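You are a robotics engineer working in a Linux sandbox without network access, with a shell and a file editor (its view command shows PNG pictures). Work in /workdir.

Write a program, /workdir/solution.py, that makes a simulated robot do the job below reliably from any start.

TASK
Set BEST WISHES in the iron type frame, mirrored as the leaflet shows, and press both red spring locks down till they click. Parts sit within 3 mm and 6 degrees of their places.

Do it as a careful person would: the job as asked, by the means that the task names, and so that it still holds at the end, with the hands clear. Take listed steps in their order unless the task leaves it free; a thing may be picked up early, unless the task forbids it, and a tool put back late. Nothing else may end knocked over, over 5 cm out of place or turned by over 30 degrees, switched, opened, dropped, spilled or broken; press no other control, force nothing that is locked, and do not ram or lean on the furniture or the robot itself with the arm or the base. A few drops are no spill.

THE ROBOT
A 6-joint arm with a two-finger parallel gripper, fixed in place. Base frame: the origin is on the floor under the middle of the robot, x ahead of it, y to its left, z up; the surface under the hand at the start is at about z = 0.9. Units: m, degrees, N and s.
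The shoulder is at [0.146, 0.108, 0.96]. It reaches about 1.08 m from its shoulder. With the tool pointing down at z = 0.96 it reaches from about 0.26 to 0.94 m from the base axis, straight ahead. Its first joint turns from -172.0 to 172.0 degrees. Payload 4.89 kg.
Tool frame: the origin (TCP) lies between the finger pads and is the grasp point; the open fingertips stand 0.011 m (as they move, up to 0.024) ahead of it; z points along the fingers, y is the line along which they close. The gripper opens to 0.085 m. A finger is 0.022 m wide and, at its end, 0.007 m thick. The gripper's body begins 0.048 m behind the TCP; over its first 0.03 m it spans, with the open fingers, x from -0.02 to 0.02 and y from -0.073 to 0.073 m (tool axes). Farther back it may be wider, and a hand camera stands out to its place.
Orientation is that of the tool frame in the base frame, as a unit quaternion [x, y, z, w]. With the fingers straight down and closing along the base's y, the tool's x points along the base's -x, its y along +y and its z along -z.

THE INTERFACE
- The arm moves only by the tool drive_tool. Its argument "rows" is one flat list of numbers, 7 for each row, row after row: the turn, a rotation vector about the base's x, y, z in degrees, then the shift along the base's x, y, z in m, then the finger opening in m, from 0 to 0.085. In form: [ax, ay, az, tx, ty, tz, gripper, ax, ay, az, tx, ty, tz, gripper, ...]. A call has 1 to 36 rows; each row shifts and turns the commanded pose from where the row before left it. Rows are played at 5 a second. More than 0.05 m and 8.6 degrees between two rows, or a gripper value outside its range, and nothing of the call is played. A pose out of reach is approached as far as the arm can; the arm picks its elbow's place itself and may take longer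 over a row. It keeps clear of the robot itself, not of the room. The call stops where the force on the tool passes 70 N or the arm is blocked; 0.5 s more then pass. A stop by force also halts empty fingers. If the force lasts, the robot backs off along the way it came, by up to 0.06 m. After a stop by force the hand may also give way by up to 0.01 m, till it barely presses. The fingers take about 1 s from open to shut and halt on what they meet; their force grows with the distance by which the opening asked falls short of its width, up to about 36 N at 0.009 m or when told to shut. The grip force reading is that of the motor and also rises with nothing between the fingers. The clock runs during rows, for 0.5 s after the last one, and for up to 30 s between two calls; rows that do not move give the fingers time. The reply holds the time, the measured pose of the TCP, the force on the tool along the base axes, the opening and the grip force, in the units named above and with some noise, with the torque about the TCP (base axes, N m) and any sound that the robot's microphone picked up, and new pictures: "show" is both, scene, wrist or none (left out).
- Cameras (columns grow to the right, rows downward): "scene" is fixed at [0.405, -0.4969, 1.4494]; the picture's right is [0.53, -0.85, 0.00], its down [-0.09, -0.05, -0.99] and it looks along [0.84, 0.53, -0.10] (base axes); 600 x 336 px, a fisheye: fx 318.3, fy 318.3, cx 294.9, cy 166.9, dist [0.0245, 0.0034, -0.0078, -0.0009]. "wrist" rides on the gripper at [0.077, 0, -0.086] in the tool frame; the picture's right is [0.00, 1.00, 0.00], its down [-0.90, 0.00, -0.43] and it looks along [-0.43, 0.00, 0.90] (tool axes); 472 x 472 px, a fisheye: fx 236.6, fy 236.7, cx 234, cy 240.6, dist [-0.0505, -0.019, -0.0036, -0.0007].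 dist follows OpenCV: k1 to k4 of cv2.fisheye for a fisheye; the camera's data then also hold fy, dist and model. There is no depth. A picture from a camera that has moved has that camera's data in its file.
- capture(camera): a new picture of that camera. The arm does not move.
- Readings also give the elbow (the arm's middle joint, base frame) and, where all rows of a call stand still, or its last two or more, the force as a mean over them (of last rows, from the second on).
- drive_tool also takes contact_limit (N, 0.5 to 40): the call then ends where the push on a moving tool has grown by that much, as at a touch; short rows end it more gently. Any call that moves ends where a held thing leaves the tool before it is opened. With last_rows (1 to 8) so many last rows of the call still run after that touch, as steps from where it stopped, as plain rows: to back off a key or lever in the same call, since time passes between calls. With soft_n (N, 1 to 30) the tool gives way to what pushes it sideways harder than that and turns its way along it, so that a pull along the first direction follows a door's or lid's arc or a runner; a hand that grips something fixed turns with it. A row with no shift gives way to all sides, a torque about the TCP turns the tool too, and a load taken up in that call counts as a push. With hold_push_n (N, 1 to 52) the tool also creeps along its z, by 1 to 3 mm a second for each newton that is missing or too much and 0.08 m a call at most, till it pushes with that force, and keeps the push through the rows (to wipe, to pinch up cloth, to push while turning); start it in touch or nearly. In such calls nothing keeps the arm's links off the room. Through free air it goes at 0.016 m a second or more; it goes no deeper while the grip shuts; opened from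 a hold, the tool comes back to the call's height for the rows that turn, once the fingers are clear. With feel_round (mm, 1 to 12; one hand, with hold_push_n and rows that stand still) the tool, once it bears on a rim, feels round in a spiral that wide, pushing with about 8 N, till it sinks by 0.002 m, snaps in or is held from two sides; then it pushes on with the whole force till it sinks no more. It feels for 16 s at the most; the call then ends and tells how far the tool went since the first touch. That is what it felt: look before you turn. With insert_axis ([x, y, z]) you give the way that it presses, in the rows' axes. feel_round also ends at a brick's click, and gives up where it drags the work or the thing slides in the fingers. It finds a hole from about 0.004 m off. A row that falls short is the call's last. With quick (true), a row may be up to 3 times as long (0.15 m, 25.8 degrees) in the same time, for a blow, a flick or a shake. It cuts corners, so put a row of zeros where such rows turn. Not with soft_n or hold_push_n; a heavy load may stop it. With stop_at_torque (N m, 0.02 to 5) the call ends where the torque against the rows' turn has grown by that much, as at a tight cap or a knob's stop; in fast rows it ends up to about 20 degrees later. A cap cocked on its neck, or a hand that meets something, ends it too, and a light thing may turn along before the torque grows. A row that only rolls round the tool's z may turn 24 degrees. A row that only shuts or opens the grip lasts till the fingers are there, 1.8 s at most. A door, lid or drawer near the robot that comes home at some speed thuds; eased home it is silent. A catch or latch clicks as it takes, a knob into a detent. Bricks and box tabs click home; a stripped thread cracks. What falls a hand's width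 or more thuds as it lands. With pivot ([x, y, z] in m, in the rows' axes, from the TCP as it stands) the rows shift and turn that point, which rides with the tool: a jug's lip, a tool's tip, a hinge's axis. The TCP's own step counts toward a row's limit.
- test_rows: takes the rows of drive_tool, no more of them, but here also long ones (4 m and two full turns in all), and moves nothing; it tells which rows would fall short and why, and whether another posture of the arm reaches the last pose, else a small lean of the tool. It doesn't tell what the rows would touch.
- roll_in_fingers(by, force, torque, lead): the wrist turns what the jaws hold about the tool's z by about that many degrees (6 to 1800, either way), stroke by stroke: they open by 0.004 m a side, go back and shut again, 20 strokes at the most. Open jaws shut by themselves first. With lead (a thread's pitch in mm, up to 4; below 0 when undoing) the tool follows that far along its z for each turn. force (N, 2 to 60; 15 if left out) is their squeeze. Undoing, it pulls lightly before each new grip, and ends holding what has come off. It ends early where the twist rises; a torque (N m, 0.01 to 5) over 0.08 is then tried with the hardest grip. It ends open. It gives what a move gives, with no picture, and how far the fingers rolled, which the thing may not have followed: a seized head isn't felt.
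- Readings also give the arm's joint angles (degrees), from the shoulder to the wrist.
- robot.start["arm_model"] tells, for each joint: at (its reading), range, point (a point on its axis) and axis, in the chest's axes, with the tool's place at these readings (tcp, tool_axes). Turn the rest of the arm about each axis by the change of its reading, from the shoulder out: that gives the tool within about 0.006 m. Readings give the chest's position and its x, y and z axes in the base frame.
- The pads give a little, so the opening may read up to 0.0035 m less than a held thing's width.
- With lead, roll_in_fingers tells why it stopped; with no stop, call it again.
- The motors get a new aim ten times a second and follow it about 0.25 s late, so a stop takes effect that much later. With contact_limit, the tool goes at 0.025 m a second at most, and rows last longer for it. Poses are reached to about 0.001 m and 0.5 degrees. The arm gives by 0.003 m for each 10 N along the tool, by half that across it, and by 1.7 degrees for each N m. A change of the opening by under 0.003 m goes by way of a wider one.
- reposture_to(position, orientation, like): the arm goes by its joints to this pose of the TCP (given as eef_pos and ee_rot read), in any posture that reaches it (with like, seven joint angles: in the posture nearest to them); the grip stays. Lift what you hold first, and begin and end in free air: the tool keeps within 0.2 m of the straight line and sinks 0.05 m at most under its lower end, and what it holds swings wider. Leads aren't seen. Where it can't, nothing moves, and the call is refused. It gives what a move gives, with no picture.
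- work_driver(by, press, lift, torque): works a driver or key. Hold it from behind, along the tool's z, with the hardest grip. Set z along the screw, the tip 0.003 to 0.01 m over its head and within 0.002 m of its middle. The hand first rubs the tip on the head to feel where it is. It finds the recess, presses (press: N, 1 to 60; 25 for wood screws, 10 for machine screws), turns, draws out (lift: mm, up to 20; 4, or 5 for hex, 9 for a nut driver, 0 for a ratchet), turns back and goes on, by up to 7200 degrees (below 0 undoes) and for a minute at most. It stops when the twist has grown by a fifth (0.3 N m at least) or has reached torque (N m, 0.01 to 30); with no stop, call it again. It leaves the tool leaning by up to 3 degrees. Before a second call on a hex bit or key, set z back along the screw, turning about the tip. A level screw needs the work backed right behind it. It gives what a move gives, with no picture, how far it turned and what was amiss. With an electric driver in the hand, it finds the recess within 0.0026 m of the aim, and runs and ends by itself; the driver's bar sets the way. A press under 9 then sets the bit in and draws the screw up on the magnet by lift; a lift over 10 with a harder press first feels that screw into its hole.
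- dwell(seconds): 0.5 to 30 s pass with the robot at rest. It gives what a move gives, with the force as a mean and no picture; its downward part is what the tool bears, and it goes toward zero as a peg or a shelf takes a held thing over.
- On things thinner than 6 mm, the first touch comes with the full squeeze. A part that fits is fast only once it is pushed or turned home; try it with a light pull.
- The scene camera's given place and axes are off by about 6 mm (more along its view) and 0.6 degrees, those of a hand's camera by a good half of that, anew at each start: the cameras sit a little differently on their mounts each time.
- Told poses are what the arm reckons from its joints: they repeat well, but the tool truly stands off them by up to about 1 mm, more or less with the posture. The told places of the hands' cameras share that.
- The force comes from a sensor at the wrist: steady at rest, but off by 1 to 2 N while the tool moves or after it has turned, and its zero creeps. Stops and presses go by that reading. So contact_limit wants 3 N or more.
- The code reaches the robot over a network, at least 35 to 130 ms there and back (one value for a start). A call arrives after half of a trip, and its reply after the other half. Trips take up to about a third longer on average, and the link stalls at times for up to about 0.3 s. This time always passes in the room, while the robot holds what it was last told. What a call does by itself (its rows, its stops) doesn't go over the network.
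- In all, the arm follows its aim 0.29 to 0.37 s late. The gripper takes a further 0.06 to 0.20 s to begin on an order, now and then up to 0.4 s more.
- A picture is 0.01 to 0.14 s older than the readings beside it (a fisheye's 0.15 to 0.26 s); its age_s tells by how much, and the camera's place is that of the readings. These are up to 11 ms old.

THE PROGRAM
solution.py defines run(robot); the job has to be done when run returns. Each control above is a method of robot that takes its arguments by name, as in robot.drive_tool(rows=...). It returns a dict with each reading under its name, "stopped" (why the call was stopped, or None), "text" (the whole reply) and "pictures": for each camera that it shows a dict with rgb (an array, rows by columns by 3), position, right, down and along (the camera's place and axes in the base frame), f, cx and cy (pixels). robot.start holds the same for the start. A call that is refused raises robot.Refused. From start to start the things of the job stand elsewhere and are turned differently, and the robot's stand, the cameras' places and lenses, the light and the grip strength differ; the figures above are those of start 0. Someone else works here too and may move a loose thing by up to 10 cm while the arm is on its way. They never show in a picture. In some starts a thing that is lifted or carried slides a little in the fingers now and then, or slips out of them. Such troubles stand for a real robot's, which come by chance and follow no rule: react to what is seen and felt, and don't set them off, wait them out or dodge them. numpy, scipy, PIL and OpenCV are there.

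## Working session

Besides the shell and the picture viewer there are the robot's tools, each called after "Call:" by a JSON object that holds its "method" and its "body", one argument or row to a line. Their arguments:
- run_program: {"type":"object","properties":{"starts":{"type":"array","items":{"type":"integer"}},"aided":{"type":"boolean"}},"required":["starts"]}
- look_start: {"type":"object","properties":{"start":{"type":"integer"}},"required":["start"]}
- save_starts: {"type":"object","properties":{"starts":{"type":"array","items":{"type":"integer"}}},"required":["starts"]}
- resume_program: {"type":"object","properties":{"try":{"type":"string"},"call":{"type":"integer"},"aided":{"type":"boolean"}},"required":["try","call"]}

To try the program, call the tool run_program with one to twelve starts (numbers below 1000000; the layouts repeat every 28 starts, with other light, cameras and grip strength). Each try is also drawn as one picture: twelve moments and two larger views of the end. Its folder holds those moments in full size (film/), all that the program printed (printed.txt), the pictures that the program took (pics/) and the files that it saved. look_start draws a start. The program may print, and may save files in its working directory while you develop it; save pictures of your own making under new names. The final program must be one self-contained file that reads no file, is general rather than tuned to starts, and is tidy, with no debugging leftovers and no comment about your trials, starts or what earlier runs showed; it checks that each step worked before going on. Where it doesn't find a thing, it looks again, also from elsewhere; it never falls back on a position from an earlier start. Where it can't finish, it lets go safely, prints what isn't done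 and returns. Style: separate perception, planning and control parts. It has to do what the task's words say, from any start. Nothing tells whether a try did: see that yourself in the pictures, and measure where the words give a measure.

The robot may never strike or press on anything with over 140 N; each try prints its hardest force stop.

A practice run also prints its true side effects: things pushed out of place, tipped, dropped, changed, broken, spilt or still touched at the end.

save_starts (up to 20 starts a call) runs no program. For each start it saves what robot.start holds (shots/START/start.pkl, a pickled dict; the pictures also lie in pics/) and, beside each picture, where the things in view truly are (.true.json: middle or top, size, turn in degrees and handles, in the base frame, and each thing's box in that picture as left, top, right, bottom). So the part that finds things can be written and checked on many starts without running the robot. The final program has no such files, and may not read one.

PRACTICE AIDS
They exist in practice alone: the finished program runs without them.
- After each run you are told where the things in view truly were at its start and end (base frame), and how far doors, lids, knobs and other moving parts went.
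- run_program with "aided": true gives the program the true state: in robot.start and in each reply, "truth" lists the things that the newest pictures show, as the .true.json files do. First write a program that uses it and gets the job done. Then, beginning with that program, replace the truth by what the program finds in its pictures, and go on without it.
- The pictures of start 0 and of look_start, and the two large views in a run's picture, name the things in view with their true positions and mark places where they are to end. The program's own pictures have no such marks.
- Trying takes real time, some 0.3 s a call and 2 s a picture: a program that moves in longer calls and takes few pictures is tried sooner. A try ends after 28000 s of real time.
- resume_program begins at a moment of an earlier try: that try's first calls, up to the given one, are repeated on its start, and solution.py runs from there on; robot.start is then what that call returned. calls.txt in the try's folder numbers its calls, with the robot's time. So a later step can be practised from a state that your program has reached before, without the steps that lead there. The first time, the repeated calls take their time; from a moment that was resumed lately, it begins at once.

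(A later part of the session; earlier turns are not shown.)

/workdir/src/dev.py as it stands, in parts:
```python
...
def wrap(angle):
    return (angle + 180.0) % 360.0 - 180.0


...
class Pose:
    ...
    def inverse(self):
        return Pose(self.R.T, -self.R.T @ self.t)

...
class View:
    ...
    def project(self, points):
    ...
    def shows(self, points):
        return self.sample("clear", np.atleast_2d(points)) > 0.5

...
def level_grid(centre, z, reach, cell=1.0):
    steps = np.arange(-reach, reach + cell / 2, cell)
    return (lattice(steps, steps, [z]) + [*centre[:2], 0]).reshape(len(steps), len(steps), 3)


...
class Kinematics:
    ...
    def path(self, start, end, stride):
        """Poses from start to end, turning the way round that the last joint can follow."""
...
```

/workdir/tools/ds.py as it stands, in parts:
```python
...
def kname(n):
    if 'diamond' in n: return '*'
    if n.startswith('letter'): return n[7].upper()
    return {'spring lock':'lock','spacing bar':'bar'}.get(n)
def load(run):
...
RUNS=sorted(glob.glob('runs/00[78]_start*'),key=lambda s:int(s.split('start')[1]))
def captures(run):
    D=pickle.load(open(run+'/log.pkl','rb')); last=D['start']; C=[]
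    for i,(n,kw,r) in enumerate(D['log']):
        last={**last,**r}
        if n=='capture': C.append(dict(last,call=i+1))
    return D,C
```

```bash
cd /workdir && cat src/d_parts.py
```

```text
def arc(x, y, radius_x, radius_y, start, end):
    angles = np.radians(np.linspace(start, end, 12))
    return list(zip(x + radius_x * np.cos(angles), y + radius_y * np.sin(angles)))


class Kind:
    """A sort of part. Its axes: origin in the middle of its top, x along the row, z up.

    It is known by a mark on its top: a raised letter, or the part's own coloured body."""

    def __init__(self, name, size, strokes=None, relief=1.5, symmetric=False):
        self.name, self.size = name, np.array(size, float)
        self.relief, self.symmetric = relief, symmetric
        self.lettered = strokes is not None
        self.half = self.size[:2] / 2 + (-0.3 if self.lettered else 3.0)
        self.span = np.ceil(self.half) + 4
        x, y = np.meshgrid(*(np.arange(-s, s + 0.05, 0.1) for s in self.span))
        limit = self.size[:2] / 2 - (1.2 if self.lettered else 0)
        mark = np.clip(0.5 + 10 * np.minimum(limit[0] - abs(x), limit[1] - abs(y)), 0, 1)
        if self.lettered:
            lines = [np.round(10 * (np.array(s) + self.span)).astype(np.int32) for s in strokes]
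            mark *= cv2.polylines(np.zeros_like(mark), lines, False, 1, 24)
        self.mark = cv2.pyrDown(np.float32(mark))

    @functools.cache
    def blurred(self, blur):
        return cv2.GaussianBlur(self.mark, (0, 0), 5 * blur)

    def pattern(self, points, eye=(0, 0, 1e4), blur=0.5):
        """How much of the mark hides points of the plane at its foot from an eye."""
        slant = (eye - points)[:, :2] / (eye[2] + self.relief)
        heights = np.linspace(0, self.relief, 3 + int(self.relief / 3))[:, None, None]
        cells = np.float32(5 * (points[:, :2] + heights * slant + self.span))
        return cv2.remap(self.blurred(round(blur, 1)), cells, None, cv2.INTER_LINEAR).max(0)


def block(name, width, *strokes, symmetric=False):
    return Kind(name, (width, 21, 23), strokes, symmetric=symmetric)


def across(y):
    return [(-12, y), (12, y)]


def upright(x):
    return [(x, -12), (x, 12)]


S_HALF = arc(0, 4.1, 4.55, 3.9, 158, -55) + [(0, 0)]
LETTERS = {kind.name: kind for kind in (
    block("B", 14.8, upright(4.95), [(6, 8)] + arc(-0.4, 4.1, 3.9, 3.9, 90, 270) + [(5, 0.2)],
          arc(-0.85, -3.9, 4.1, 4.1, 90, 270) + [(6, -8)]),
    block("E", 13.0, upright(4.05), across(8), across(-8), [(4, 0), (-2.7, 0)]),
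    block("H", 16.0, upright(-5.55), upright(5.55), across(0), symmetric=True),
    block("I", 8.2, upright(0), symmetric=True),
    block("L", 12.2, upright(3.65), across(-8)),
    block("O", 15.6, arc(0, 2.6, 5.4, 5.4, 0, 180) + arc(0, -2.6, 5.4, 5.4, 180, 360) + [(5.4, 2.6)],
          symmetric=True),
    block("S", 13.9, S_HALF, -np.array(S_HALF), symmetric=True),
    block("T", 14.4, across(8), upright(0)[:1] + [(0, 8)]),
    block("W", 22.0, [(-8.9, 10), (-4.2, -8.8), (0, 7.0), (4.2, -8.8), (8.9, 10)]),
    block("*", 15.1, [(0, 5.6), (4.7, 0), (0, -5.6), (-4.7, 0), (0, 5.6)], arc(0, 0, 3, 3, 0, 360),
          symmetric=True))}
LOCK = Kind("lock", (14, 21, 21), relief=5.0, symmetric=True)
BAR = Kind("bar", (112, 12, 15), relief=15.0, symmetric=True)


class Part:
    """A part's kind and pose, and how well the pictures agree with that."""

    def __init__(self, kind, pose, score=0.0):
        self.kind, self.pose, self.score = kind, pose, score

    @property
    def centre(self):
        return self.pose((0, 0, -self.kind.size[2] / 2))

    @property
    def box(self):
        width, depth, height = self.kind.size
        return self.pose, (-width / 2, -depth / 2, -height), (width / 2, depth / 2, 0)

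    @property
    def evidence(self):
        """The score weighed by the mark's area, so that a whole letter beats one of its strokes."""
        return -np.log(1 - min(self.score, 0.97) ** 2) * np.sqrt(self.kind.half.prod())

    def moved(self, shift, spin=(0, 0, 0)):
        return Part(self.kind, self.pose.moved(shift, spin), self.score)


def standardised(values):
    values = values - values.mean(-1, keepdims=True)
    return values / np.maximum(np.linalg.norm(values, axis=-1, keepdims=True), 1e-6)


class Match:
    """Compares a view with the way that a part's mark should look in it."""

    def __init__(self, view, part, blur=0.0):
        kind = part.kind
        self.view, self.lettered = view, kind.lettered
        eye = part.pose.inverse()(view.camera.t)
        pixel = np.linalg.norm(eye) / view.picture["f"]
        spacing = max(0.5, pixel)
        corners = np.array([-kind.half, kind.half])
        if not kind.lettered:
            corners = np.vstack([corners, corners + (corners - eye[:2]) * kind.relief / max(eye[2], 40)])
        points = lattice(*(np.linspace(a, b, int((b - a) / spacing) + 2)
                           for a, b in zip(corners.min(0), corners.max(0))), [-kind.relief])
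        clear = view.shows(part.pose(points))
        self.usable = clear.mean() > (0.85 if kind.lettered else 0.5) and unit(eye)[2] > 0.45
        self.points = points[clear]
        if self.usable:
            self.pattern = standardised(kind.pattern(self.points, eye, np.hypot(0.75 * pixel, blur)))

    def errors(self, pose):
        points = pose(self.points)
        seen = -self.view.sample("bare", points) if self.lettered else self.view.sample("redness", points)
        return standardised(seen) - self.pattern

    def score(self, pose):
        return float(1 - (self.errors(pose) ** 2).sum() / 2)


def fit_part(views, part, freedoms, blur=0.0):
    """Refine a part's pose. Each freedom is a row of a shift and a turn, as large as is likely."""
    matches = [m for m in (Match(view, part, blur) for view in views) if m.usable]
    if not matches:
        return Part(part.kind, part.pose)

    def placed(amounts):
        return part.pose.moved(*np.split(amounts @ freedoms, 2))

    def errors(amounts):
        return np.concatenate([m.errors(placed(amounts)) for m in matches] + [0.02 * amounts])

    def slopes(amounts):
        return np.array([errors(amounts + step) - errors(amounts - step)
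                         for step in 0.04 * np.eye(len(amounts))]).T / 0.08

    pose = placed(least_squares(errors, np.zeros(len(freedoms)), slopes, xtol=1e-3, ftol=1e-4, max_nfev=15).x)
    return Part(part.kind, pose, float(np.mean([m.score(pose) for m in matches])))


def freedoms(*rows):
    return np.array(rows, float)


SLIDING = freedoms((3, 0, 0, 0, 0, 0), (0, 3, 0, 0, 0, 0), (0, 0, 0, 0, 0, 8))
STANDING = np.vstack([SLIDING, (0, 0, 3, 0, 0, 0)])


def level_grid(centre, z, reach, cell=1.0):
    steps = np.arange(-reach, reach + cell / 2, cell)
    return (lattice(steps, steps, [z]) + [*centre[:2], 0]).reshape(len(steps), len(steps), 3)


def peaks(strength, least, spacing):
    """Row and column of each local maximum over a least strength, the strongest first."""
    found = np.argwhere((strength == ndimage.maximum_filter(strength, spacing)) & (strength > least))
    return found[np.argsort(-strength[tuple(found.T)])]


@functools.cache
def letter_bank():
    """Each letter at each turn, on a patch of 29 by 29 mm: labels, masks and patterns."""
    patch = level_grid((0, 0), 0, 14).reshape(-1, 3)
    labels, masks, patterns = [], [], []
    for kind in LETTERS.values():
        for yaw in range(0, 180 if kind.symmetric else 360, 10):
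            local = patch @ turn(UP * yaw)
            mask = (abs(local[:, :2]) <= kind.half).all(1)
            pattern = np.zeros(len(patch))
            pattern[mask] = standardised(kind.pattern(local[mask], blur=0.8))
            labels.append((kind, yaw))
            masks.append(mask)
            patterns.append(pattern)
    return labels, np.float32(masks).T, np.float32(patterns).T


def find_letters(view, grid):
    """Upright blocks whose tops lie about at the height of a level grid of 1 mm."""
    light = view.sample("bare", grid)
    warmth = view.sample("warmth", grid)
    strokes = cv2.morphologyEx(np.log(np.maximum(light, 4)), cv2.MORPH_BLACKHAT, np.ones((7, 7)))
    cold = cv2.morphologyEx(cv2.GaussianBlur(warmth, (0, 0), 1), cv2.MORPH_BLACKHAT, np.ones((13, 13)))
    ink = cv2.GaussianBlur(np.sqrt(strokes * cold) * view.shows(grid), (0, 0), 4)
    labels, masks, patterns = letter_bank()
    windows = np.lib.stride_tricks.sliding_window_view(np.pad(light - light.mean(), 19, "edge"), (29, 29))
    found = []
    for row, column in peaks(ink, 0.02, 13)[:60]:
        patches = windows[row:row + 11, column:column + 11].reshape(121, -1)
        spread = (patches ** 2) @ masks - (patches @ masks) ** 2 / masks.sum(0)
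        scores = -(patches @ patterns) / np.sqrt(np.maximum(spread, 9 * masks.sum(0)))
        guesses = {}
        for index in np.argsort(scores.max(0))[-30:]:
            (kind, yaw), place = labels[index], scores[:, index].argmax()
            position = grid[row, column] + [place // 11 - 5, place % 11 - 5, 0]
            guesses[kind] = Part(kind, Pose.level(position, yaw), scores[place, index])
        guesses = sorted((g for g in guesses.values() if g.score > 0.55), key=lambda g: -g.evidence)
        found += [fit_part([view], guess, SLIDING) for guess in guesses[:2] if has_colours(view, guess)]
    return distinct(part for part in found if part.score > 0.75 and has_ends(view, part))


def has_ends(view, part):
    """Whether a letter's strokes stop where they should, as the line of an edge would not."""
    match = Match(view, part)
    slid = [match.score(part.pose.moved(part.pose.R[:, 1] * way)) for way in (-9, 9)] if match.usable else [1]
    return max(slid) < part.score - 0.12


def find_red_parts(view, grid):
    """Locks and bars whose tops lie about at the height of a level grid of 1 mm."""
    redness = cv2.GaussianBlur(view.sample("redness", grid), (0, 0), 1.5)
    clear = view.shows(grid)
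    count, blobs = cv2.connectedComponents(np.uint8(clear & (redness > view.wood_redness + 0.16)))
    found = []
    for cells in (np.argwhere(blobs == k) for k in range(1, count)):
        if not 120 < len(cells) < 4000:
            continue
        spreads, axes = np.linalg.eigh(np.cov(cells.T))
        position, yaw = grid[0, 0] + [*cells.mean(0), 0], bearing(axes[:, 1])
        if spreads[1] > 20 ** 2:
            guesses = [Part(BAR, Pose.level(position, yaw))]
        else:
            guesses = [Part(LOCK, Pose.level(position, yaw + k)) for k in (0, 45, 90, 135)]
        found += [fit_part([view], fit_part([view], g, SLIDING, blur=2), SLIDING) for g in guesses]
    return distinct(part for part in found if part.score > 0.75 and has_colours(view, part))


def has_colours(view, part):
    """Whether a mark is dark on warm wood if it is a letter, and as red as it should be if not."""
    match = Match(view, part)
    if not match.usable:
        return False
    points = part.pose(match.points)
    mark, ground = points[match.pattern > 0], points[match.pattern < 0]
    if part.kind.lettered:
        return (view.sample("warmth", ground).mean() > 0.15
                and view.sample("bare", mark).mean() < 0.8 * view.sample("bare", ground).mean())
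    excess = np.median(view.sample("redness", mark)) - view.wood_redness
    return excess > 0.45 if part.kind is LOCK else 0.12 < excess < 0.6


def triangulate(first, views, part, heights):
    """Slide a part along its ray in the first view till all views agree, and refine it there."""
    ray = part.pose.t - first.camera.t
    tries = [part.moved(ray * (z - part.pose.t[2]) / ray[2]) for z in heights]
    matches = [m for m in (Match(view, part, blur=0.7) for view in views) if m.usable]
    if not matches:
        return Part(part.kind, part.pose)
    scores = np.array([[m.score(t.pose) for m in matches] for t in tries])
    best = (np.maximum(scores, 0.4) ** 2).sum(1).argmax()
    agreeing = [m.view for m, score in zip(matches, scores[best]) if score > 0.55]
    if len(agreeing) < 2:
        return Part(part.kind, part.pose, part.score * (0.9 if len(matches) == 1 else 0.7))
    part = fit_part(agreeing, tries[best], STANDING)
    part.score *= 0.7 + 0.3 * len(agreeing) / len(matches)
    return part


def find_parts(views, table, centre=None, reach=190):
    """The upright parts that the views show, under each camera or round a given centre."""
    found = []
    for view in views:
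        grid = level_grid(view.camera.t if centre is None else centre, table + 23, reach)
        for part in find_letters(view, grid) + find_red_parts(view, grid):
            if not any(p.kind is part.kind and p.score > 0.85 and np.linalg.norm(p.centre - part.centre) < 6
                       for p in found):
                heights = table + part.kind.size[2] + np.arange(-3, 28, 1.0)
                found.append(triangulate(view, views, part, heights))
    return distinct(p for p in found if p.score > 0.74 and p.pose.t[2] > table + p.kind.size[2] - 2.5)


def find_leaflet(views, frame):
    """The pose of the middle of the leaflet's lower edge, where warm wood gives way to paper."""
    best = (-np.inf, None)
    xs, ys = np.arange(-360, 361, 4), np.arange(60, 280, 2)
    for yaw in range(-6, 7, 2):
        pose = frame * Pose.level((0, 0, 0), yaw)
        points = pose(lattice(xs, ys, [0])).reshape(len(xs), len(ys), 3)
        total, weight = 0, 1e-3
        for view in views:
            warmth = np.clip(view.sample("warmth", points), 0.1, 0.35)
            trust = view.shows(points) * unit(view.camera.t - points)[..., 2] ** 4
            trust = np.minimum(trust[:, :-4], trust[:, 4:])
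            total, weight = total + trust * (warmth[:, :-4] - warmth[:, 4:]), weight + trust
        drop = ndimage.uniform_filter1d(total / weight, int(LEAFLET[0] / 4), axis=0, mode="constant")
        drop = ndimage.gaussian_filter1d(drop, 1, axis=1)
        i, j = np.unravel_index(drop.argmax(), drop.shape)
        if drop[i, j] > best[0]:
            best = (drop[i, j], Pose(pose.R, points[i, j + 2]))
    return best[1]


def distinct(parts, apart=11.0):
    """The best of each cluster of parts found at one place."""
    kept = []
    for part in sorted(parts, key=lambda p: -p.evidence):
        if all(np.linalg.norm((part.centre - other.centre)[:2]) > apart for other in kept):
            kept.append(part)
    return kept
```

```bash
cd /workdir && cat src/x_collect.py src/x_exp.py src/x_exp2.py src/z_log.py tools/ds.py tools/pics.py tools/t2.py tools/truths.py
```

```text
def run(robot):
    arm = Arm(robot); kin = arm.kinematics; table = 900.
    frame, score = search_frame(View(robot.start), table)
    print('start score %.2f' % score)
    for spot, h in (((520, -150, 1220), -30), ((520, 100, 1220), 10), ((450, -380, 1220), -60)):
        if score > 0.8: break
        arm.move(Pose(hand_rotation(h), spot), rest=2)
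        frame, score = search_frame(arm.look(), table); print('over score %.2f' % score)
    views = []
    for place, h in (((-70, 0, 210), 0), ((-30, 70, 190), 0), ((30, -60, 200), 90), ((-60, -70, 170), 90), ((70, 20, 190), 180), ((10, 75, 180), 270), ((-60, -60, 170), 20)):
        p = camera_at(frame(place), frame.yaw + h)
        if not kin.reaches(p): print('no reach', place); continue
        arm.move(p, rest=2); views.append(arm.look()); note('calib')
        if len(views) == 1:
            frame = fit_frame(views[0], frame, (20, 8, 3)); frame.t[2] = table
    arm.mount, frame, res = calibrate(views, frame)
    print('cal', np.round(arm.mount - View(robot.start).mount, 2), np.round(frame.t, 1), round(frame.yaw, 2), round(res, 2))
    arm.grip(0)
    p = Pose(hand_rotation(frame.yaw), frame((0, 0, 13 + 23.7 + 8)))
    arm.move(p.moved(UP * 30), p); arm.feel(-UP * 16); print('touch', np.round(arm.pose.t[2] - 36.7, 2), arm.reply['contact_force']); note('touch')
    arm.shift(UP * 70); arm.grip(85)
    for k, y in enumerate((-190, -60, 60)):
        for x in (-220, 20, 260)[::1 - 2 * (k % 2)]:
            spot = frame((x, y, 200))
            for lean, pull in ((0, 0), (10, 20), (20, 50), (30, 90), (30, 140), (30, 200)):
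                p = camera_at(spot - pull * unit(spot * [1, 1, 0]), frame.yaw + 90, lean)
                if kin.reaches(p): break
            arm.move(p, rest=2); arm.look(); note('survey')


def setup(arm, bench):
    kin = arm.kinematics; table = 900.
    frame, score = search_frame(View(arm.robot.start), table)
    for spot, h in (((520, -150, 1220), -30), ((520, 100, 1220), 10), ((450, -380, 1220), -60)):
        if score > 0.8: break
        arm.move(Pose(hand_rotation(h), spot), rest=2)
        frame, score = search_frame(arm.look(), table)
    views = []
    for place, h in (((-70, 0, 210), 0), ((-30, 70, 190), 0), ((30, -60, 200), 90), ((-60, -70, 170), 90), ((70, 20, 190), 180), ((10, 75, 180), 270), ((-60, -60, 170), 20)):
        p = camera_at(frame(place), frame.yaw + h)
        if not kin.reaches(p): continue
        arm.move(p, rest=2); views.append(arm.look())
        if len(views) == 1:
            frame = fit_frame(views[0], frame, (20, 8, 3)); frame.t[2] = table
    arm.mount, frame, res = calibrate(views, frame)
    bench.frame = frame
    for t in arm.robot.start['truth']: pass
    return views

def truth_parts(arm, bench, seen):
    out = []
    for t in seen.values():
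        n = t['name']
        k = '*' if 'diamond' in n else n[7].upper() if n.startswith('letter') else None
        kind = LETTERS[k] if k else {'spring lock': LOCK, 'spacing bar': BAR}.get(n)
        if kind and t['tilt'] < 5:
            out.append(Part(kind, Pose.level([1000 * t['centre'][0], 1000 * t['centre'][1], 1000 * t['foot_top_z'][1]], t['yaw'])))
    return out

def show(bench, arm, tag, hold=None):
    F = bench.frame.inverse(); p = F * arm.pose
    q = p * hold if hold else p
    print(tag, np.round(q.t, 2), 'yaw %.2f' % q.yaw, 'F', np.round(F.R @ arm.reply['contact_force'], 1), 'w %.1f' % arm.width, arm.reply['stopped'] and arm.reply['stopped'][:20], [k for k in ('sound', 'sounds') if arm.reply.get(k)])

def fit_held(view, kind, hold):
    R = view.tool.R
    fr = np.array([np.r_[R[:, 0] * 3, 0, 0, 0], np.r_[R[:, 1] * 1, 0, 0, 0], np.r_[0, 0, 0, UP * 3]])
    p = Part(kind, view.tool * hold)
    p = fit_part([view], fit_part([view], p, fr, blur=1), fr)
    return view.tool.inverse() * p.pose, p.score

def servo(arm, goal, axis, tol=0.25, tries=8):
    for k in range(tries):
        e = goal.t - arm.pose.t
        if abs(e @ axis) < tol and np.linalg.norm(e[:2]) < 1.2 and abs(wrap(goal.yaw - arm.pose.yaw)) < 0.4: break
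        arm.move(goal, rest=1)
    return k

def run(robot):
    np.set_printoptions(suppress=True, precision=2)
    arm = Arm(robot); bench = Bench(); kin = arm.kinematics
    views = setup(arm, bench)
    seen = {}
    for r in [robot.start] + [l[2] for l in robot.log]:
        for t in r.get('truth', []): seen[tuple(t['centre'])] = t
    bench.loose = truth_parts(arm, bench, seen)
    bench.leaflet = bench.frame * Pose.level((0, 160, 0))
    for slot in layout():
        kind = slot.kind
        opts = [(bench.clearance(g.tool, g.opening, p), p, g) for p in bench.loose if p.kind is kind for g in setting_grasps(p) if kin.reaches(g.tool) and kin.reaches(g.above(60))]
        opts = [o for o in opts if o[0] > 2]
        if not opts: print('none for', kind.name); continue
        _, part, g = opts[0]; bench.loose.remove(part)
        idx = [np.allclose(x.tool.R, g.tool.R) for x in setting_grasps(part)].index(True)
        arm.opening = 45
        arm.move(g.above(60).moved(g.tool.R[:, 1] * 0 - g.tool.R[:, 0] * 45), rest=2); v1 = arm.look()
        arm.opening = g.opening
        arm.move(g.above(30), rest=2); v2 = arm.look()
        p2 = fit_part([v1, v2], fit_part([v1, v2], part, STANDING, blur=1), STANDING)
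        if p2.score < 0.8:
            c = [c for c in find_parts([v1, v2], 900., part.centre, 120) if c.kind is kind]; print('moved', len(c)); p2 = c[0]
            if kind.symmetric and p2.pose.R[:, 0] @ part.pose.R[:, 0] < 0: p2 = p2.moved(0, UP * 180)
            arm.move(list(setting_grasps(p2))[idx].above(30))
        g = list(setting_grasps(p2))[idx]
        arm.move(g.above(10)); arm.move(g.tool, stride=4, contact_limit=6)
        if kind.symmetric and (p2.pose.R[:, 0] @ g.tool.R[:, 0]) > 0: p2 = p2.moved(0, UP * 180)
        arm.grip(0); hold = arm.pose.inverse() * p2.pose
        print('==', kind.name, 'fit %.2f' % p2.score, np.round(p2.pose.t - part.pose.t, 1), 'hold', np.round(hold.t, 2), 'w %.1f' % arm.width)
        arm.shift(UP * 45, rest=2); h1, s1 = fit_held(arm.look(), kind, hold)
        dx = 0 if kind in (BAR, LOCK) else 2.5
        at = lambda up, dx=dx: bench.frame * Pose.level((dx, 0, up)) * slot.pose * hold.inverse()
        hv = at(27); hv.t[:2] = bench.frame((25 * np.sign(-hv.R[:, 0] @ bench.frame.R[:, 0]), 0, 0))[:2]
        arm.move(hv.moved(UP * 5), hv, rest=2); v = arm.look(); note('hover', kind.name, hold.R, hold.t, arm.mount)
        hold, s2 = fit_held(v, kind, h1); f = fit_frame(v, bench.frame)
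        print(' held', np.round(h1.t, 2), np.round(hold.t, 2), '%.2f %.2f' % (s1, s2), 'yaw %.2f' % wrap(hold.yaw - 180), 'frame', np.round(bench.frame.inverse()(f.t), 2), '%.2f' % (f.yaw - bench.frame.yaw))
        bench.frame = f
        up = 12 if kind is BAR else 17
        arm.move(at(27), at(up), rest=1); k = servo(arm, at(up), f.R[:, 1]); show(bench, arm, ' servo%d' % k, hold)
        arm.feel(-UP * (up + 2), 6); show(bench, arm, ' down', hold)
        ok = (f.inverse() * arm.pose * hold).t[2] < slot.pose.t[2] + 2
        if not ok:
            for dy in (0.6, -0.6, 1.2, -1.2):
                arm.shift(UP * 3); goal = at(up).moved(f.R[:, 1] * dy); goal.t[2] = arm.pose.t[2]; servo(arm, goal, f.R[:, 1])
                arm.feel(-UP * (up + 2), 6); show(bench, arm, '  again', hold)
                ok = (f.inverse() * arm.pose * hold).t[2] < slot.pose.t[2] + 2
                if ok: break
        if ok and kind.lettered:
            arm.shift(UP * 1.2); arm.feel(-f.R[:, 0] * 5, 3, 1); show(bench, arm, ' left', hold)
        arm.grip(kind.size[1] + 4); arm.shift(UP * 40, rest=2); arm.look()
        bench.seated.append(slot)
        if not ok: break


def setup(arm, bench):
    kin = arm.kinematics; table = 900.
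    frame, score = search_frame(View(arm.robot.start), table)
    for spot, h in (((520, -150, 1220), -30), ((520, 100, 1220), 10), ((450, -380, 1220), -60)):
        if score > 0.8: break
        arm.move(Pose(hand_rotation(h), spot), rest=2)
        frame, score = search_frame(arm.look(), table)
    views = []
    for place, h in (((-70, 0, 210), 0), ((-30, 70, 190), 0), ((30, -60, 200), 90), ((-60, -70, 170), 90), ((70, 20, 190), 180), ((10, 75, 180), 270), ((-60, -60, 170), 20)):
        p = camera_at(frame(place), frame.yaw + h)
        if not kin.reaches(p): continue
        arm.move(p, rest=2); views.append(arm.look())
        if len(views) == 1:
            frame = fit_frame(views[0], frame, (20, 8, 3)); frame.t[2] = table
    arm.mount, frame, res = calibrate(views, frame)
    bench.frame = frame
    for t in arm.robot.start['truth']: pass
    return views

def truth_parts(arm, bench, seen):
    out = []
    for t in seen.values():
        n = t['name']
        k = '*' if 'diamond' in n else n[7].upper() if n.startswith('letter') else None
        kind = LETTERS[k] if k else {'spring lock': LOCK, 'spacing bar': BAR}.get(n)
        if kind and t['tilt'] < 5:
            out.append(Part(kind, Pose.level([1000 * t['centre'][0], 1000 * t['centre'][1], 1000 * t['foot_top_z'][1]], t['yaw'])))
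    return out

def show(bench, arm, tag, hold=None):
    F = bench.frame.inverse(); p = F * arm.pose
    q = p * hold if hold else p
    print(tag, np.round(q.t, 2), 'yaw %.2f' % q.yaw, 'F', np.round(F.R @ arm.reply['contact_force'], 1), 'w %.1f' % arm.width, arm.reply['stopped'] and arm.reply['stopped'][:20], [k for k in ('sound', 'sounds') if arm.reply.get(k)])

def fit_held(view, kind, hold):
    R = view.tool.R
    fr = np.array([np.r_[R[:, 0] * 3, 0, 0, 0]])
    p = Part(kind, view.tool * hold)
    p = fit_part([view], fit_part([view], p, fr, blur=1), fr)
    return view.tool.inverse() * p.pose, p.score

def servo(arm, goal, axis, tol=0.25, tries=8):
    for k in range(tries):
        e = goal.t - arm.pose.t
        if abs(e @ axis) < tol and np.linalg.norm(e[:2]) < 1.2 and abs(wrap(goal.yaw - arm.pose.yaw)) < 0.4: break
        arm.move(goal, rest=1)
    return k

def run(robot):
    np.set_printoptions(suppress=True, precision=2)
    arm = Arm(robot); bench = Bench(); kin = arm.kinematics
    arm.mount = np.array([-1.654, -29.378, -111.247, -0.2096, -0.0226, -0.0043]); arm.opening = 25
    bench.frame = Pose.level((611.8, -144.8, 900), -135)
    bench.loose = [Part(LETTERS['W'], Pose.level((761, -50, 927), -84)), Part(LOCK, Pose.level((575, -30, 921), 105)), Part(LOCK, Pose.level((668, 192, 921), -176))]
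    bench.leaflet = bench.frame * Pose.level((0, 160, 0))
    for slot in layout()[-3:]:
        kind = slot.kind
        opts = [(bench.clearance(g.tool, g.opening, p), p, g) for p in bench.loose if p.kind is kind for g in setting_grasps(p) if kin.reaches(g.tool) and kin.reaches(g.above(60))]
        opts = [o for o in opts if o[0] > 2]
        if not opts: print('none for', kind.name); continue
        _, part, g = opts[0]; bench.loose.remove(part)
        idx = [np.allclose(x.tool.R, g.tool.R) for x in setting_grasps(part)].index(True)
        arm.opening = 45
        arm.move(g.above(60).moved(g.tool.R[:, 1] * 0 - g.tool.R[:, 0] * 45), rest=2); v1 = arm.look()
        arm.opening = g.opening
        arm.move(g.above(30), rest=2); v2 = arm.look()
        p2 = fit_part([v1, v2], fit_part([v1, v2], part, STANDING, blur=1), STANDING)
        if p2.score < 0.8:
            c = [c for c in find_parts([v1, v2], 900., part.centre, 120) if c.kind is kind]; print('moved', len(c)); p2 = c[0]
            if kind.symmetric and p2.pose.R[:, 0] @ part.pose.R[:, 0] < 0: p2 = p2.moved(0, UP * 180)
            arm.move(list(setting_grasps(p2))[idx].above(30))
        g = list(setting_grasps(p2))[idx]
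        arm.move(g.above(10)); arm.move(g.tool, stride=4, contact_limit=6)
        if kind.symmetric and (p2.pose.R[:, 0] @ g.tool.R[:, 0]) > 0: p2 = p2.moved(0, UP * 180)
        arm.grip(0); hold = arm.pose.inverse() * p2.pose; hold.t[1] = 0.15
        print('==', kind.name, 'fit %.2f' % p2.score, np.round(p2.pose.t - part.pose.t, 1), 'hold', np.round(hold.t, 2), 'w %.1f' % arm.width)
        arm.shift(UP * 45, rest=2); h1, s1 = fit_held(arm.look(), kind, hold)
        dx = 0 if kind in (BAR, LOCK) else 2.5
        at = lambda up, dx=dx: bench.frame * Pose.level((dx, 0, up)) * slot.pose * hold.inverse()
        hv = at(27); hv.t[:2] = bench.frame((25 * np.sign(-hv.R[:, 0] @ bench.frame.R[:, 0]), 0, 0))[:2]
        arm.move(hv.moved(UP * 5), hv, rest=2); v = arm.look(); note('hover', kind.name, hold.R, hold.t, arm.mount)
        hold, s2 = fit_held(v, kind, h1); f = fit_frame(v, bench.frame)
        print(' held', np.round(h1.t, 2), np.round(hold.t, 2), '%.2f %.2f' % (s1, s2), 'yaw %.2f' % wrap(hold.yaw - 180), 'frame', np.round(bench.frame.inverse()(f.t), 2), '%.2f' % (f.yaw - bench.frame.yaw))
        bench.frame = f
        up = 12 if kind is BAR else 17
        arm.move(at(27), at(up), rest=1); k = servo(arm, at(up), f.R[:, 1]); show(bench, arm, ' servo%d' % k, hold)
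        arm.feel(-UP * (up + 2), 6); show(bench, arm, ' down', hold)
        ok = (f.inverse() * arm.pose * hold).t[2] < slot.pose.t[2] + 2
        if kind is LOCK: ok = (f.inverse() * arm.pose * hold).t[2] < slot.pose.t[2] + 8.5
        if not ok:
            for dy in ():
                arm.shift(UP * 3); goal = at(up).moved(f.R[:, 1] * dy); goal.t[2] = arm.pose.t[2]; servo(arm, goal, f.R[:, 1])
                arm.feel(-UP * (up + 2), 6); show(bench, arm, '  again', hold)
                ok = (f.inverse() * arm.pose * hold).t[2] < slot.pose.t[2] + 2
                if ok: break
        if ok and kind.lettered:
            arm.shift(UP * 1.2); arm.feel(-f.R[:, 0] * 5, 3, 1); show(bench, arm, ' left', hold)
        arm.grip(kind.size[1] + 4); arm.shift(UP * 40, rest=2); arm.look()
        bench.seated.append(slot)
        if not ok: break
    for slot in layout()[-2:]:
        arm.grip(0)
        p = Pose(hand_rotation(bench.frame.yaw), bench.frame(slot.pose.t + [4.5, 0, 23.7]))
        arm.move(p.moved(UP * 30), p.moved(UP * 14)); arm.feel(-UP * 16, 4)
        def st(t): print(t, '%.2f' % (arm.pose.t[2] - 923.7), np.round(arm.reply['contact_force'], 1), arm.reply['stopped'], {k: v for k, v in arm.reply.items() if 'sound' in k or 'heard' in k})
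        st('touch')
        for k in range(12):
            arm.shift(-UP * 1.5, rest=2); st('press')
            if 'click' in arm.reply['text']: print(arm.reply['text'])
            if arm.reply['contact_force'][2] > 40: break
        arm.shift(UP * 8); arm.feel(-UP * 16, 4); st('after')
        arm.shift(UP * 30); arm.grip(60); arm.look()


import pickle as _pickle, traceback as _tb, time as _time
class _Logger:
    def __init__(s, robot): s._r = robot; s.start = robot.start; s.Refused = robot.Refused; s.log = []; s.notes = []
    def __getattr__(s, name):
        def call(**kw):
            r = getattr(s._r, name)(**kw); s.log.append((name, kw, r)); return r
        return call
_LOG = None
def note(*a):
    _LOG.notes.append((len(_LOG.log), a))
_run = run
def run(robot):
    global _LOG
    _LOG = _Logger(robot)
    try: _run(_LOG)
    except Exception: print(_tb.format_exc()[-900:])
    finally: _pickle.dump(dict(start=robot.start, log=_LOG.log, notes=_LOG.notes), open('log.pkl', 'wb'))
import sys; sys.path.insert(0,'src')
from dev import *
import pickle,glob,os,time
np.set_printoptions(suppress=True,linewidth=200,precision=2,floatmode='fixed')
def kname(n):
    if 'diamond' in n: return '*'
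    if n.startswith('letter'): return n[7].upper()
    return {'spring lock':'lock','spacing bar':'bar'}.get(n)
def load(run):
    D=pickle.load(open(run+'/log.pkl','rb')); L=D['log']
    tags={i-1:a[0] for i,a in D['notes']}
    reps=[];last=D['start'];T={}
    for i,(n,kw,r) in enumerate(L):
        last={**last,**r}
        if n=='capture': reps.append((tags.get(i),last))
    for r in [D['start']]+[r for _,r in reps]:
        for t in r.get('truth',[]):
            T[(t['name'],tuple(t['centre']))]=t
    m=View(D['start']).mount
    if not os.path.exists(run+'/cal.pkl'):
        V=[View(r,m) for t,r in reps if t=='calib']
        F,sc=search_frame(V[0],900.); F=fit_frame(V[0],F,(20,8,3)); F.t[2]=900
        m,F,_=calibrate(V,F); pickle.dump((m,F.t,F.yaw),open(run+'/cal.pkl','wb'))
    m,Ft,Fy=pickle.load(open(run+'/cal.pkl','rb'))
    return [View(r,m) for t,r in reps if t in('calib','survey')],Pose.level(Ft,Fy),list(T.values())
RUNS=sorted(glob.glob('runs/00[78]_start*'),key=lambda s:int(s.split('start')[1]))
def captures(run):
    D=pickle.load(open(run+'/log.pkl','rb')); last=D['start']; C=[]
    for i,(n,kw,r) in enumerate(D['log']):
        last={**last,**r}
        if n=='capture': C.append(dict(last,call=i+1))
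    return D,C
import sys,pickle,cv2,numpy as np
# pics.py run i j k ... [crop=x0,y0,x1,y1] [z=zoom] [n=cols]: montage of captures (by capture number, negative from the end)
D=pickle.load(open(sys.argv[1]+'/log.pkl','rb')); C=[(i,r) for i,(n,k,r) in enumerate(D['log']) if r.get('pictures',{}).get('wrist')]
o=dict(a.split('=') for a in sys.argv[2:] if '=' in a); idx=[]
for a in sys.argv[2:]:
    if ':' in a: x,y=a.split(':'); idx+=list(range(len(C)))[int(x) if x else None:int(y) if y else None]
    elif '=' not in a: idx.append(int(a))
x0,y0,x1,y1=map(int,o.get('crop','0,0,472,472').split(',')); z=float(o.get('z',1)); n=int(o.get('n',4))
ims=[]
for i in idx:
    im=np.asarray(C[i][1]['pictures']['wrist']['rgb'])[y0:y1,x0:x1,::-1]; im=cv2.resize(im,None,fx=z,fy=z,interpolation=cv2.INTER_CUBIC)
    im=(255*(im/255.)**float(o.get('g',1))).astype(np.uint8)
    cv2.putText(im,'%d c%d'%(i%len(C),C[i][0]+1),(3,14),0,.5,(0,255,255),1); ims.append(im)
ims+=[ims[0]*0]*(-len(ims)%n)
cv2.imwrite('v/a.png',np.vstack([np.hstack(ims[i:i+n]) for i in range(0,len(ims),n)])); print(len(C))
import sys; sys.path.insert(0,'tools')
from ds import *
S=[];E=[]
for run in RUNS[int(sys.argv[1])::2]:
    V,F,T=load(run); P=[t for t in T if kname(t['name']) and t['tilt']<5]
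    t0=time.time(); hit=set(); wrong=[]; false=[]
    for p in find_parts(V,900.):
        q=F.inverse()(p.centre)
        d=[np.linalg.norm((1000*np.array(t['centre'])-p.centre)[:2]) for t in P]; i=int(np.argmin(d)); t=P[i]
        if d[i]<9:
            dy=abs(wrap(p.pose.yaw-t['yaw'])); dy=min(dy,180-dy) if p.kind.symmetric else dy
            if kname(t['name'])==p.kind.name and dy<10: hit.add(i); S.append(p.score); E.append([*(p.centre-1000*np.array(t['centre'])),dy])
            else: wrong.append((kname(t['name']),p.kind.name,round(p.score,2)))
        elif -340<q[0]<400 and -260<q[1]<270: false.append((p.kind.name,round(p.score,2),(q+[0,0,p.kind.size[2]/2]).astype(int).tolist()))
    lf=[t for t in T if 'leaflet' in t['name']][0]; L=find_leaflet(V,F)
    print(run[9:],'%.0fs'%(time.time()-t0),'miss',[kname(t['name']) for i,t in enumerate(P) if i not in hit],'wrong',wrong,'false',len(false),sorted(false,key=lambda f:-f[1])[:3],'leaf',L.inverse()(1000*np.array(lf['centre']))[:2].round(),round(L.yaw-lf['yaw']),flush=True)
print(np.percentile(S,[0,3,10,50,90]),np.std(E,0),np.abs(E).max(0))
import json,sys
for i in range(20):
    T={}
    for c in ['wrist','scene']:
        for t in json.load(open(f'shots/{i}/pics/000_{c}.true.json'))['things']:
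            T[(t['name'],tuple(t['centre']))]=t
    if i<3:
        for k in sorted(T):
            t=T[k]; print(i,{a:b for a,b in t.items() if a!='box'})
    else:
        print(i,len(T),[ (t['name'],t['centre'],t['size'],t['yaw'],t['tilt']) for t in T.values() if t['tilt']!=0 or not ('block' in t['name'] or 'lock' in t['name'] or 'bar' in t['name'])])
```

View /workdir/start0/pics/000_wrist.png

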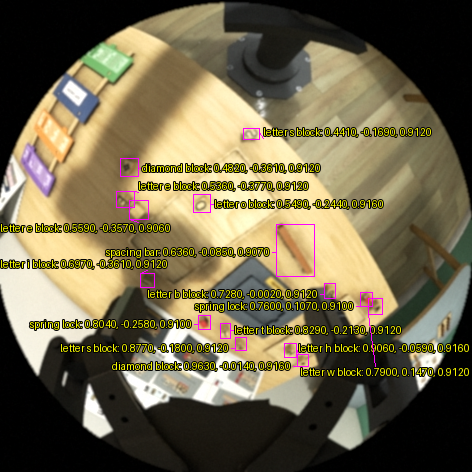

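```bash
cd /workdir && ls shots shots/0 shots/0/pics runs runs/011_start8 && cat shots/0/pics/*wrist*.true.json | head -c 3500
```

```text
runs:
002_start1
003_start18
004_start18
005_start0
005_start1
005_start12
005_start6
006_start18
007_start2
008_start0
008_start1
008_start10
008_start11
008_start13
008_start14
008_start3
008_start4
008_start5
008_start7
008_start8
008_start9
009_start8
010_start8
011_start8
012_start8

runs/011_start8:
calls.txt
film
film.png
log.pkl
pics
printed.txt
solution.py

shots:
0
1
10
11
12
13
14
15
16
17
18
19
2
3
4
5
6
7
8
9

shots/0:
pics
start.pkl

shots/0/pics:
000_scene.json
000_scene.png
000_scene.true.json
000_wrist.json
000_wrist.png
000_wrist.true.json
{"time_s": 0.0, "things": [{"name": "spacing bar", "centre": [0.636, -0.085, 0.907], "size": [0.112, 0.012, 0.015], "yaw": -144.0, "tilt": 0, "foot_top_z": [0.9, 0.915], "box": [276, 224, 314, 276]}, {"name": "diamond block", "centre": [0.963, -0.014, 0.916], "size": [0.015, 0.021, 0.023], "yaw": 128.0, "tilt": 0, "foot_top_z": [0.904, 0.927], "box": [297, 354, 308, 366]}, {"name": "letter t block", "centre": [0.829, -0.213, 0.912], "size": [0.014, 0.021, 0.023], "yaw": 101.0, "tilt": 0, "foot_top_z": [0.9, 0.923], "box": [220, 323, 230, 338]}, {"name": "letter s block", "centre": [0.877, -0.18, 0.912], "size": [0.014, 0.021, 0.023], "yaw": 128.0, "tilt": 0, "foot_top_z": [0.9, 0.923], "box": [235, 337, 246, 350]}, {"name": "letter e block", "centre": [0.536, -0.377, 0.912], "size": [0.013, 0.021, 0.023], "yaw": 140.0, "tilt": 0, "foot_top_z": [0.9, 0.923], "box": [116, 191, 134, 207]}, {"name": "letter b block", "centre": [0.728, -0.002, 0.912], "size": [0.015, 0.021, 0.023], "yaw": 77.0, "tilt": 0, "foot_top_z": [0.9, 0.923], "box": [324, 283, 335, 298]}, {"name": "diamond block",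 "centre": [0.482, -0.361, 0.912], "size": [0.015, 0.021, 0.023], "yaw": 60.0, "tilt": 0, "foot_top_z": [0.9, 0.923], "box": [120, 158, 138, 176]}, {"name": "letter s block", "centre": [0.901, 0.131, 0.912], "size": [0.014, 0.021, 0.023], "yaw": -94.0, "tilt": 0, "foot_top_z": [0.9, 0.923]}, {"name": "letter e block", "centre": [0.559, -0.357, 0.906], "size": [0.013, 0.021, 0.023], "yaw": -140.0, "tilt": 90, "foot_top_z": [0.9, 0.913], "box": [129, 200, 148, 219]}, {"name": "letter h block", "centre": [0.906, -0.059, 0.916], "size": [0.016, 0.021, 0.023], "yaw": -129.0, "tilt": 0, "foot_top_z": [0.904, 0.927], "box": [284, 343, 296, 357]}, {"name": "letter s block", "centre": [0.441, -0.169, 0.912], "size": [0.014, 0.021, 0.023], "yaw": -171.0, "tilt": 0, "foot_top_z": [0.9, 0.923], "box": [243, 128, 259, 139]}, {"name": "letter i block", "centre": [0.697, -0.361, 0.912], "size": [0.008, 0.021, 0.023], "yaw": -32.0, "tilt": 0, "foot_top_z": [0.9, 0.923], "box": [140, 273, 154, 287]}, {"name": "letter w block", "centre": [0.79, 0.147, 0.912], "size": [0.022, 0.021, 0.023], "yaw": -140.0, "tilt": 0, "foot_top_z": [0.9, 0.923], "box": [368, 298, 382, 314]}, {"name": "spring lock", "centre": [0.76, 0.107, 0.91], "size": [0.014, 0.021, 0.021], "yaw": -55.0, "tilt": 0, "foot_top_z": [0.9, 0.921], "box": [360, 292, 372, 306]}, {"name": "spring lock", "centre": [0.804, -0.258, 0.91], "size": [0.014, 0.021, 0.021], "yaw": 115.0, "tilt": 0, "foot_top_z": [0.9, 0.921], "box": [198, 315, 210, 329]}, {"name": "letter o block", "centre": [0.549, -0.244, 0.916], "size": [0.016, 0.021, 0.023], "yaw": -148.0, "tilt": 0, "foot_top_z": [0.904, 0.927], "box": [193, 194, 210, 212]}]}
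```

```bash
cd /workdir && cat > tools/t8.py <<'E'
import sys; sys.path.insert(0,'tools')
from ds import *
rows=[]
for run in RUNS:
    V,F,T=load(run)
    for t in T:
        if 'tray' in t['name'] or 'case' in t['name']: print(run[9:],t['name'],F.inverse()(1000*np.array(t['centre'])).round(),round(wrap(t['yaw']-F.yaw)),t['size'])
    for t in T:
        if kname(t['name']) and t['tilt']>5:
            c=1000*np.array(t['centre']); print(run,t,F.inverse()(c))
            top=1000*t['foot_top_z'][1]
            vs=sorted([v for v in V if v.shows(c)[0]],key=lambda v:np.linalg.norm(v.camera.t-c))[:6]
            g=level_grid(c,top,35,0.35); ims=[]
            for v in vs:
                px=v.project(g).astype(np.float32); ims.append(cv2.remap(v.rgb,px,None,cv2.INTER_CUBIC))
            ims.append(np.mean(ims,0)); rows.append(np.hstack(ims))
cv2.imwrite('v/a.png',np.clip(np.vstack(rows),0,255)[...,::-1].astype(np.uint8))
D,C=captures('runs/011_start8'); n=0
for (a,b) in zip(D['log'],D['log'][1:]):
    if b[1].get('contact_limit')==6 and 'eef_pos' in a[2] and a[2]['eef_pos'][2]-b[2]['eef_pos'][2]>0.012: print((1000*(np.array(b[2]['eef_pos'])-a[2]['eef_pos'])).round(2),end=' ')
print(D['start']['arm_model']['range'])
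E
OMP_NUM_THREADS=1 python tools/t8.py
```

```text
start0 type tray [-195.00  -20.00    5.00] 0 [0.125, 0.25, 0.011]
start0 type tray [192.00 -44.00   5.00] -7 [0.125, 0.25, 0.011]
runs/008_start0 {'name': 'letter e block', 'centre': [0.559, -0.357, 0.906], 'size': [0.013, 0.021, 0.023], 'yaw': -140.0, 'tilt': 90, 'foot_top_z': [0.9, 0.913]} [287.21  12.81   6.00]
start1 type tray [-178.00  -87.00    5.00] 2 [0.125, 0.25, 0.011]
start1 type tray [196.00 -21.00   5.00] 0 [0.125, 0.25, 0.011]
runs/008_start1 {'name': 'letter t block', 'centre': [0.267, -0.252, 0.907], 'size': [0.014, 0.021, 0.023], 'yaw': -14.0, 'tilt': 90, 'foot_top_z': [0.9, 0.914]} [ 269.31 -169.42    7.00]
start2 type tray [-196.00  -20.00    5.00] 0 [0.125, 0.25, 0.011]
start2 type tray [191.00   8.00   5.00] 1 [0.125, 0.25, 0.011]
start3 type tray [194.00 -45.00   5.00] 5 [0.125, 0.25, 0.011]
start3 type tray [-195.00  -19.00    5.00] 0 [0.125, 0.25, 0.011]
start4 type tray [225.00 -22.00   5.00] -6 [0.125, 0.25, 0.011]
start4 type tray [-195.00  -20.00    5.00] 0 [0.125, 0.25, 0.011]
runs/008_start4 {'name': 'letter s block', 'centre': [0.873, 0.141, 0.907], 'size': [0.014, 0.021, 0.023], 'yaw': -128.0, 'tilt': 90, 'foot_top_z': [0.9, 0.914]} [-287.27  -67.08    7.00]
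start5 type tray [170.00   5.00   5.00] 0 [0.125, 0.25, 0.011]
start5 type tray [-195.00  -20.00    5.00] 0 [0.125, 0.25, 0.011]
start7 type tray [-194.00  -20.00    5.00] 0 [0.125, 0.25, 0.011]
start7 type tray [195.00 -20.00   5.00] 0 [0.125, 0.25, 0.011]
start8 type tray [-187.00   -4.00    5.00] 4 [0.125, 0.25, 0.011]
start8 type tray [195.00 -20.00   5.00] 0 [0.125, 0.25, 0.011]
start9 type tray [-195.00  -79.00    5.00] 3 [0.125, 0.25, 0.011]
start9 type tray [195.00 -20.00   5.00] 0 [0.125, 0.25, 0.011]
start10 type tray [230.00  16.00   5.00] -4 [0.125, 0.25, 0.011]
start10 type tray [-205.00  -34.00    5.00] -1 [0.125, 0.25, 0.011]
start11 type tray [-195.00  -21.00    5.00] 0 [0.125, 0.25, 0.011]
start11 type tray [195.00 -21.00   5.00] 0 [0.125, 0.25, 0.011]
start13 type tray [-195.00  -20.00    5.00] 0 [0.125, 0.25, 0.011]
start13 type tray [195.00 -20.00   5.00] 0 [0.125, 0.25, 0.011]
start14 type tray [207.00 -16.00   5.00] 3 [0.125, 0.25, 0.011]
start14 type tray [-194.00  -19.00    5.00] 0 [0.125, 0.25, 0.011]Traceback (most recent call last):
  File "/workdir/tools/t8.py", line 17, in <module>
    cv2.imwrite('v/a.png',np.clip(np.vstack(rows),0,255)[...,::-1].astype(np.uint8))
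                                  ~~~~~~~~~^^^^^^
    return _nx.concatenate(arrs, 0, dtype=dtype, casting=casting)
           ~~~~~~~~~~~~~~~^^^^^^^^^^^^^^^^^^^^^^^^^^^^^^^^^^^^^^^
ValueError: all the input array dimensions except for the concatenation axis must match exactly, but along dimension 1, the array at index 0 has size 1407 and the array at index 1 has size 804
```

View /workdir/v/a.png

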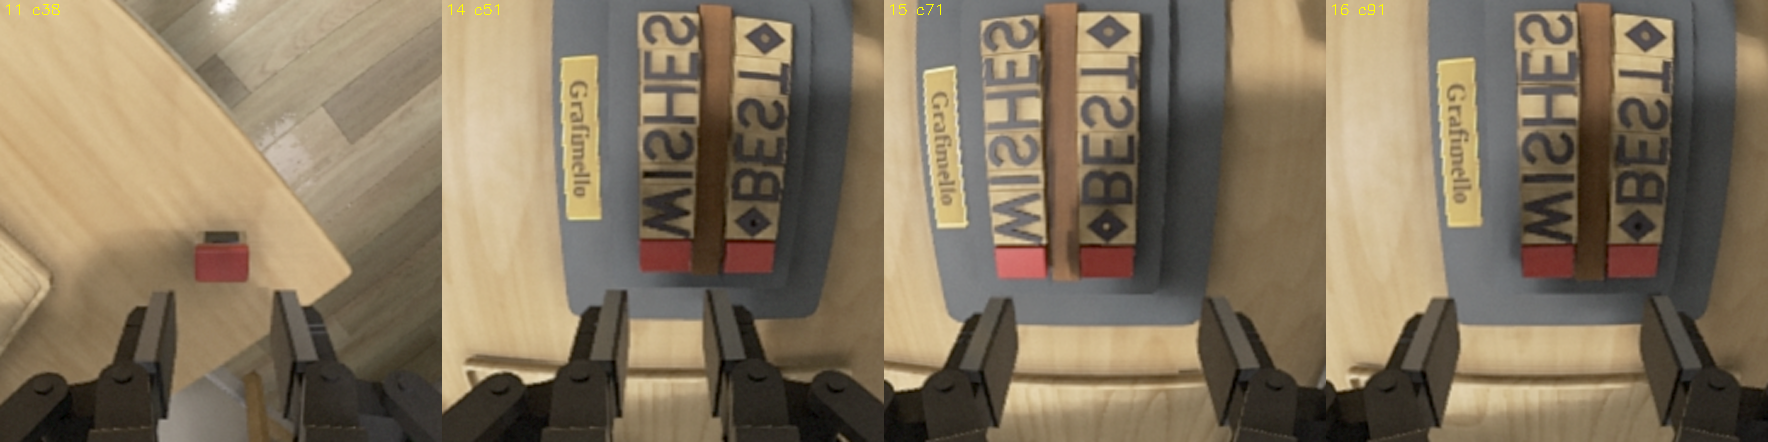

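```bash
cd /workdir && sed -i "s/ims.append(np.mean(ims,0)); rows/ims=[np.mean(ims,0)]+ims; ims+=[ims[0]*0]*(7-len(ims)); rows/; /'tray' in t/d; s/^    for t in T:\$/    for t in T:/" tools/t8.py && python - <<'E'
s=open('tools/t8.py').read().replace("    for t in T:\n    for t in T:\n","    for t in T:\n").replace("; print(run,t,F.inverse()(c))","")
open('tools/t8.py','w').write(s)
E
OMP_NUM_THREADS=1 python tools/t8.py
```

```text
[ -0.40  -0.30 -12.40] [ -0.40   0.10 -17.10] [ -0.10  -0.10 -17.00] [  0.40  -0.10 -16.60] [  0.00   0.60 -17.50] [ -0.20   0.20 -16.00] [ -0.10   0.00 -15.70] [  0.40   0.00 -17.80] [  0.80  -0.40 -17.00] [  0.20  -0.40 -16.70] [ -0.30   0.10 -17.80] [  0.20  -0.30 -17.30] [[-170.0, 170.0], [-95.0, 112.0], [0.0, 0.0], [2.0, 164.0], [-66.0, 273.0], [-170.0, 170.0], [-175.0, 175.0]]
```

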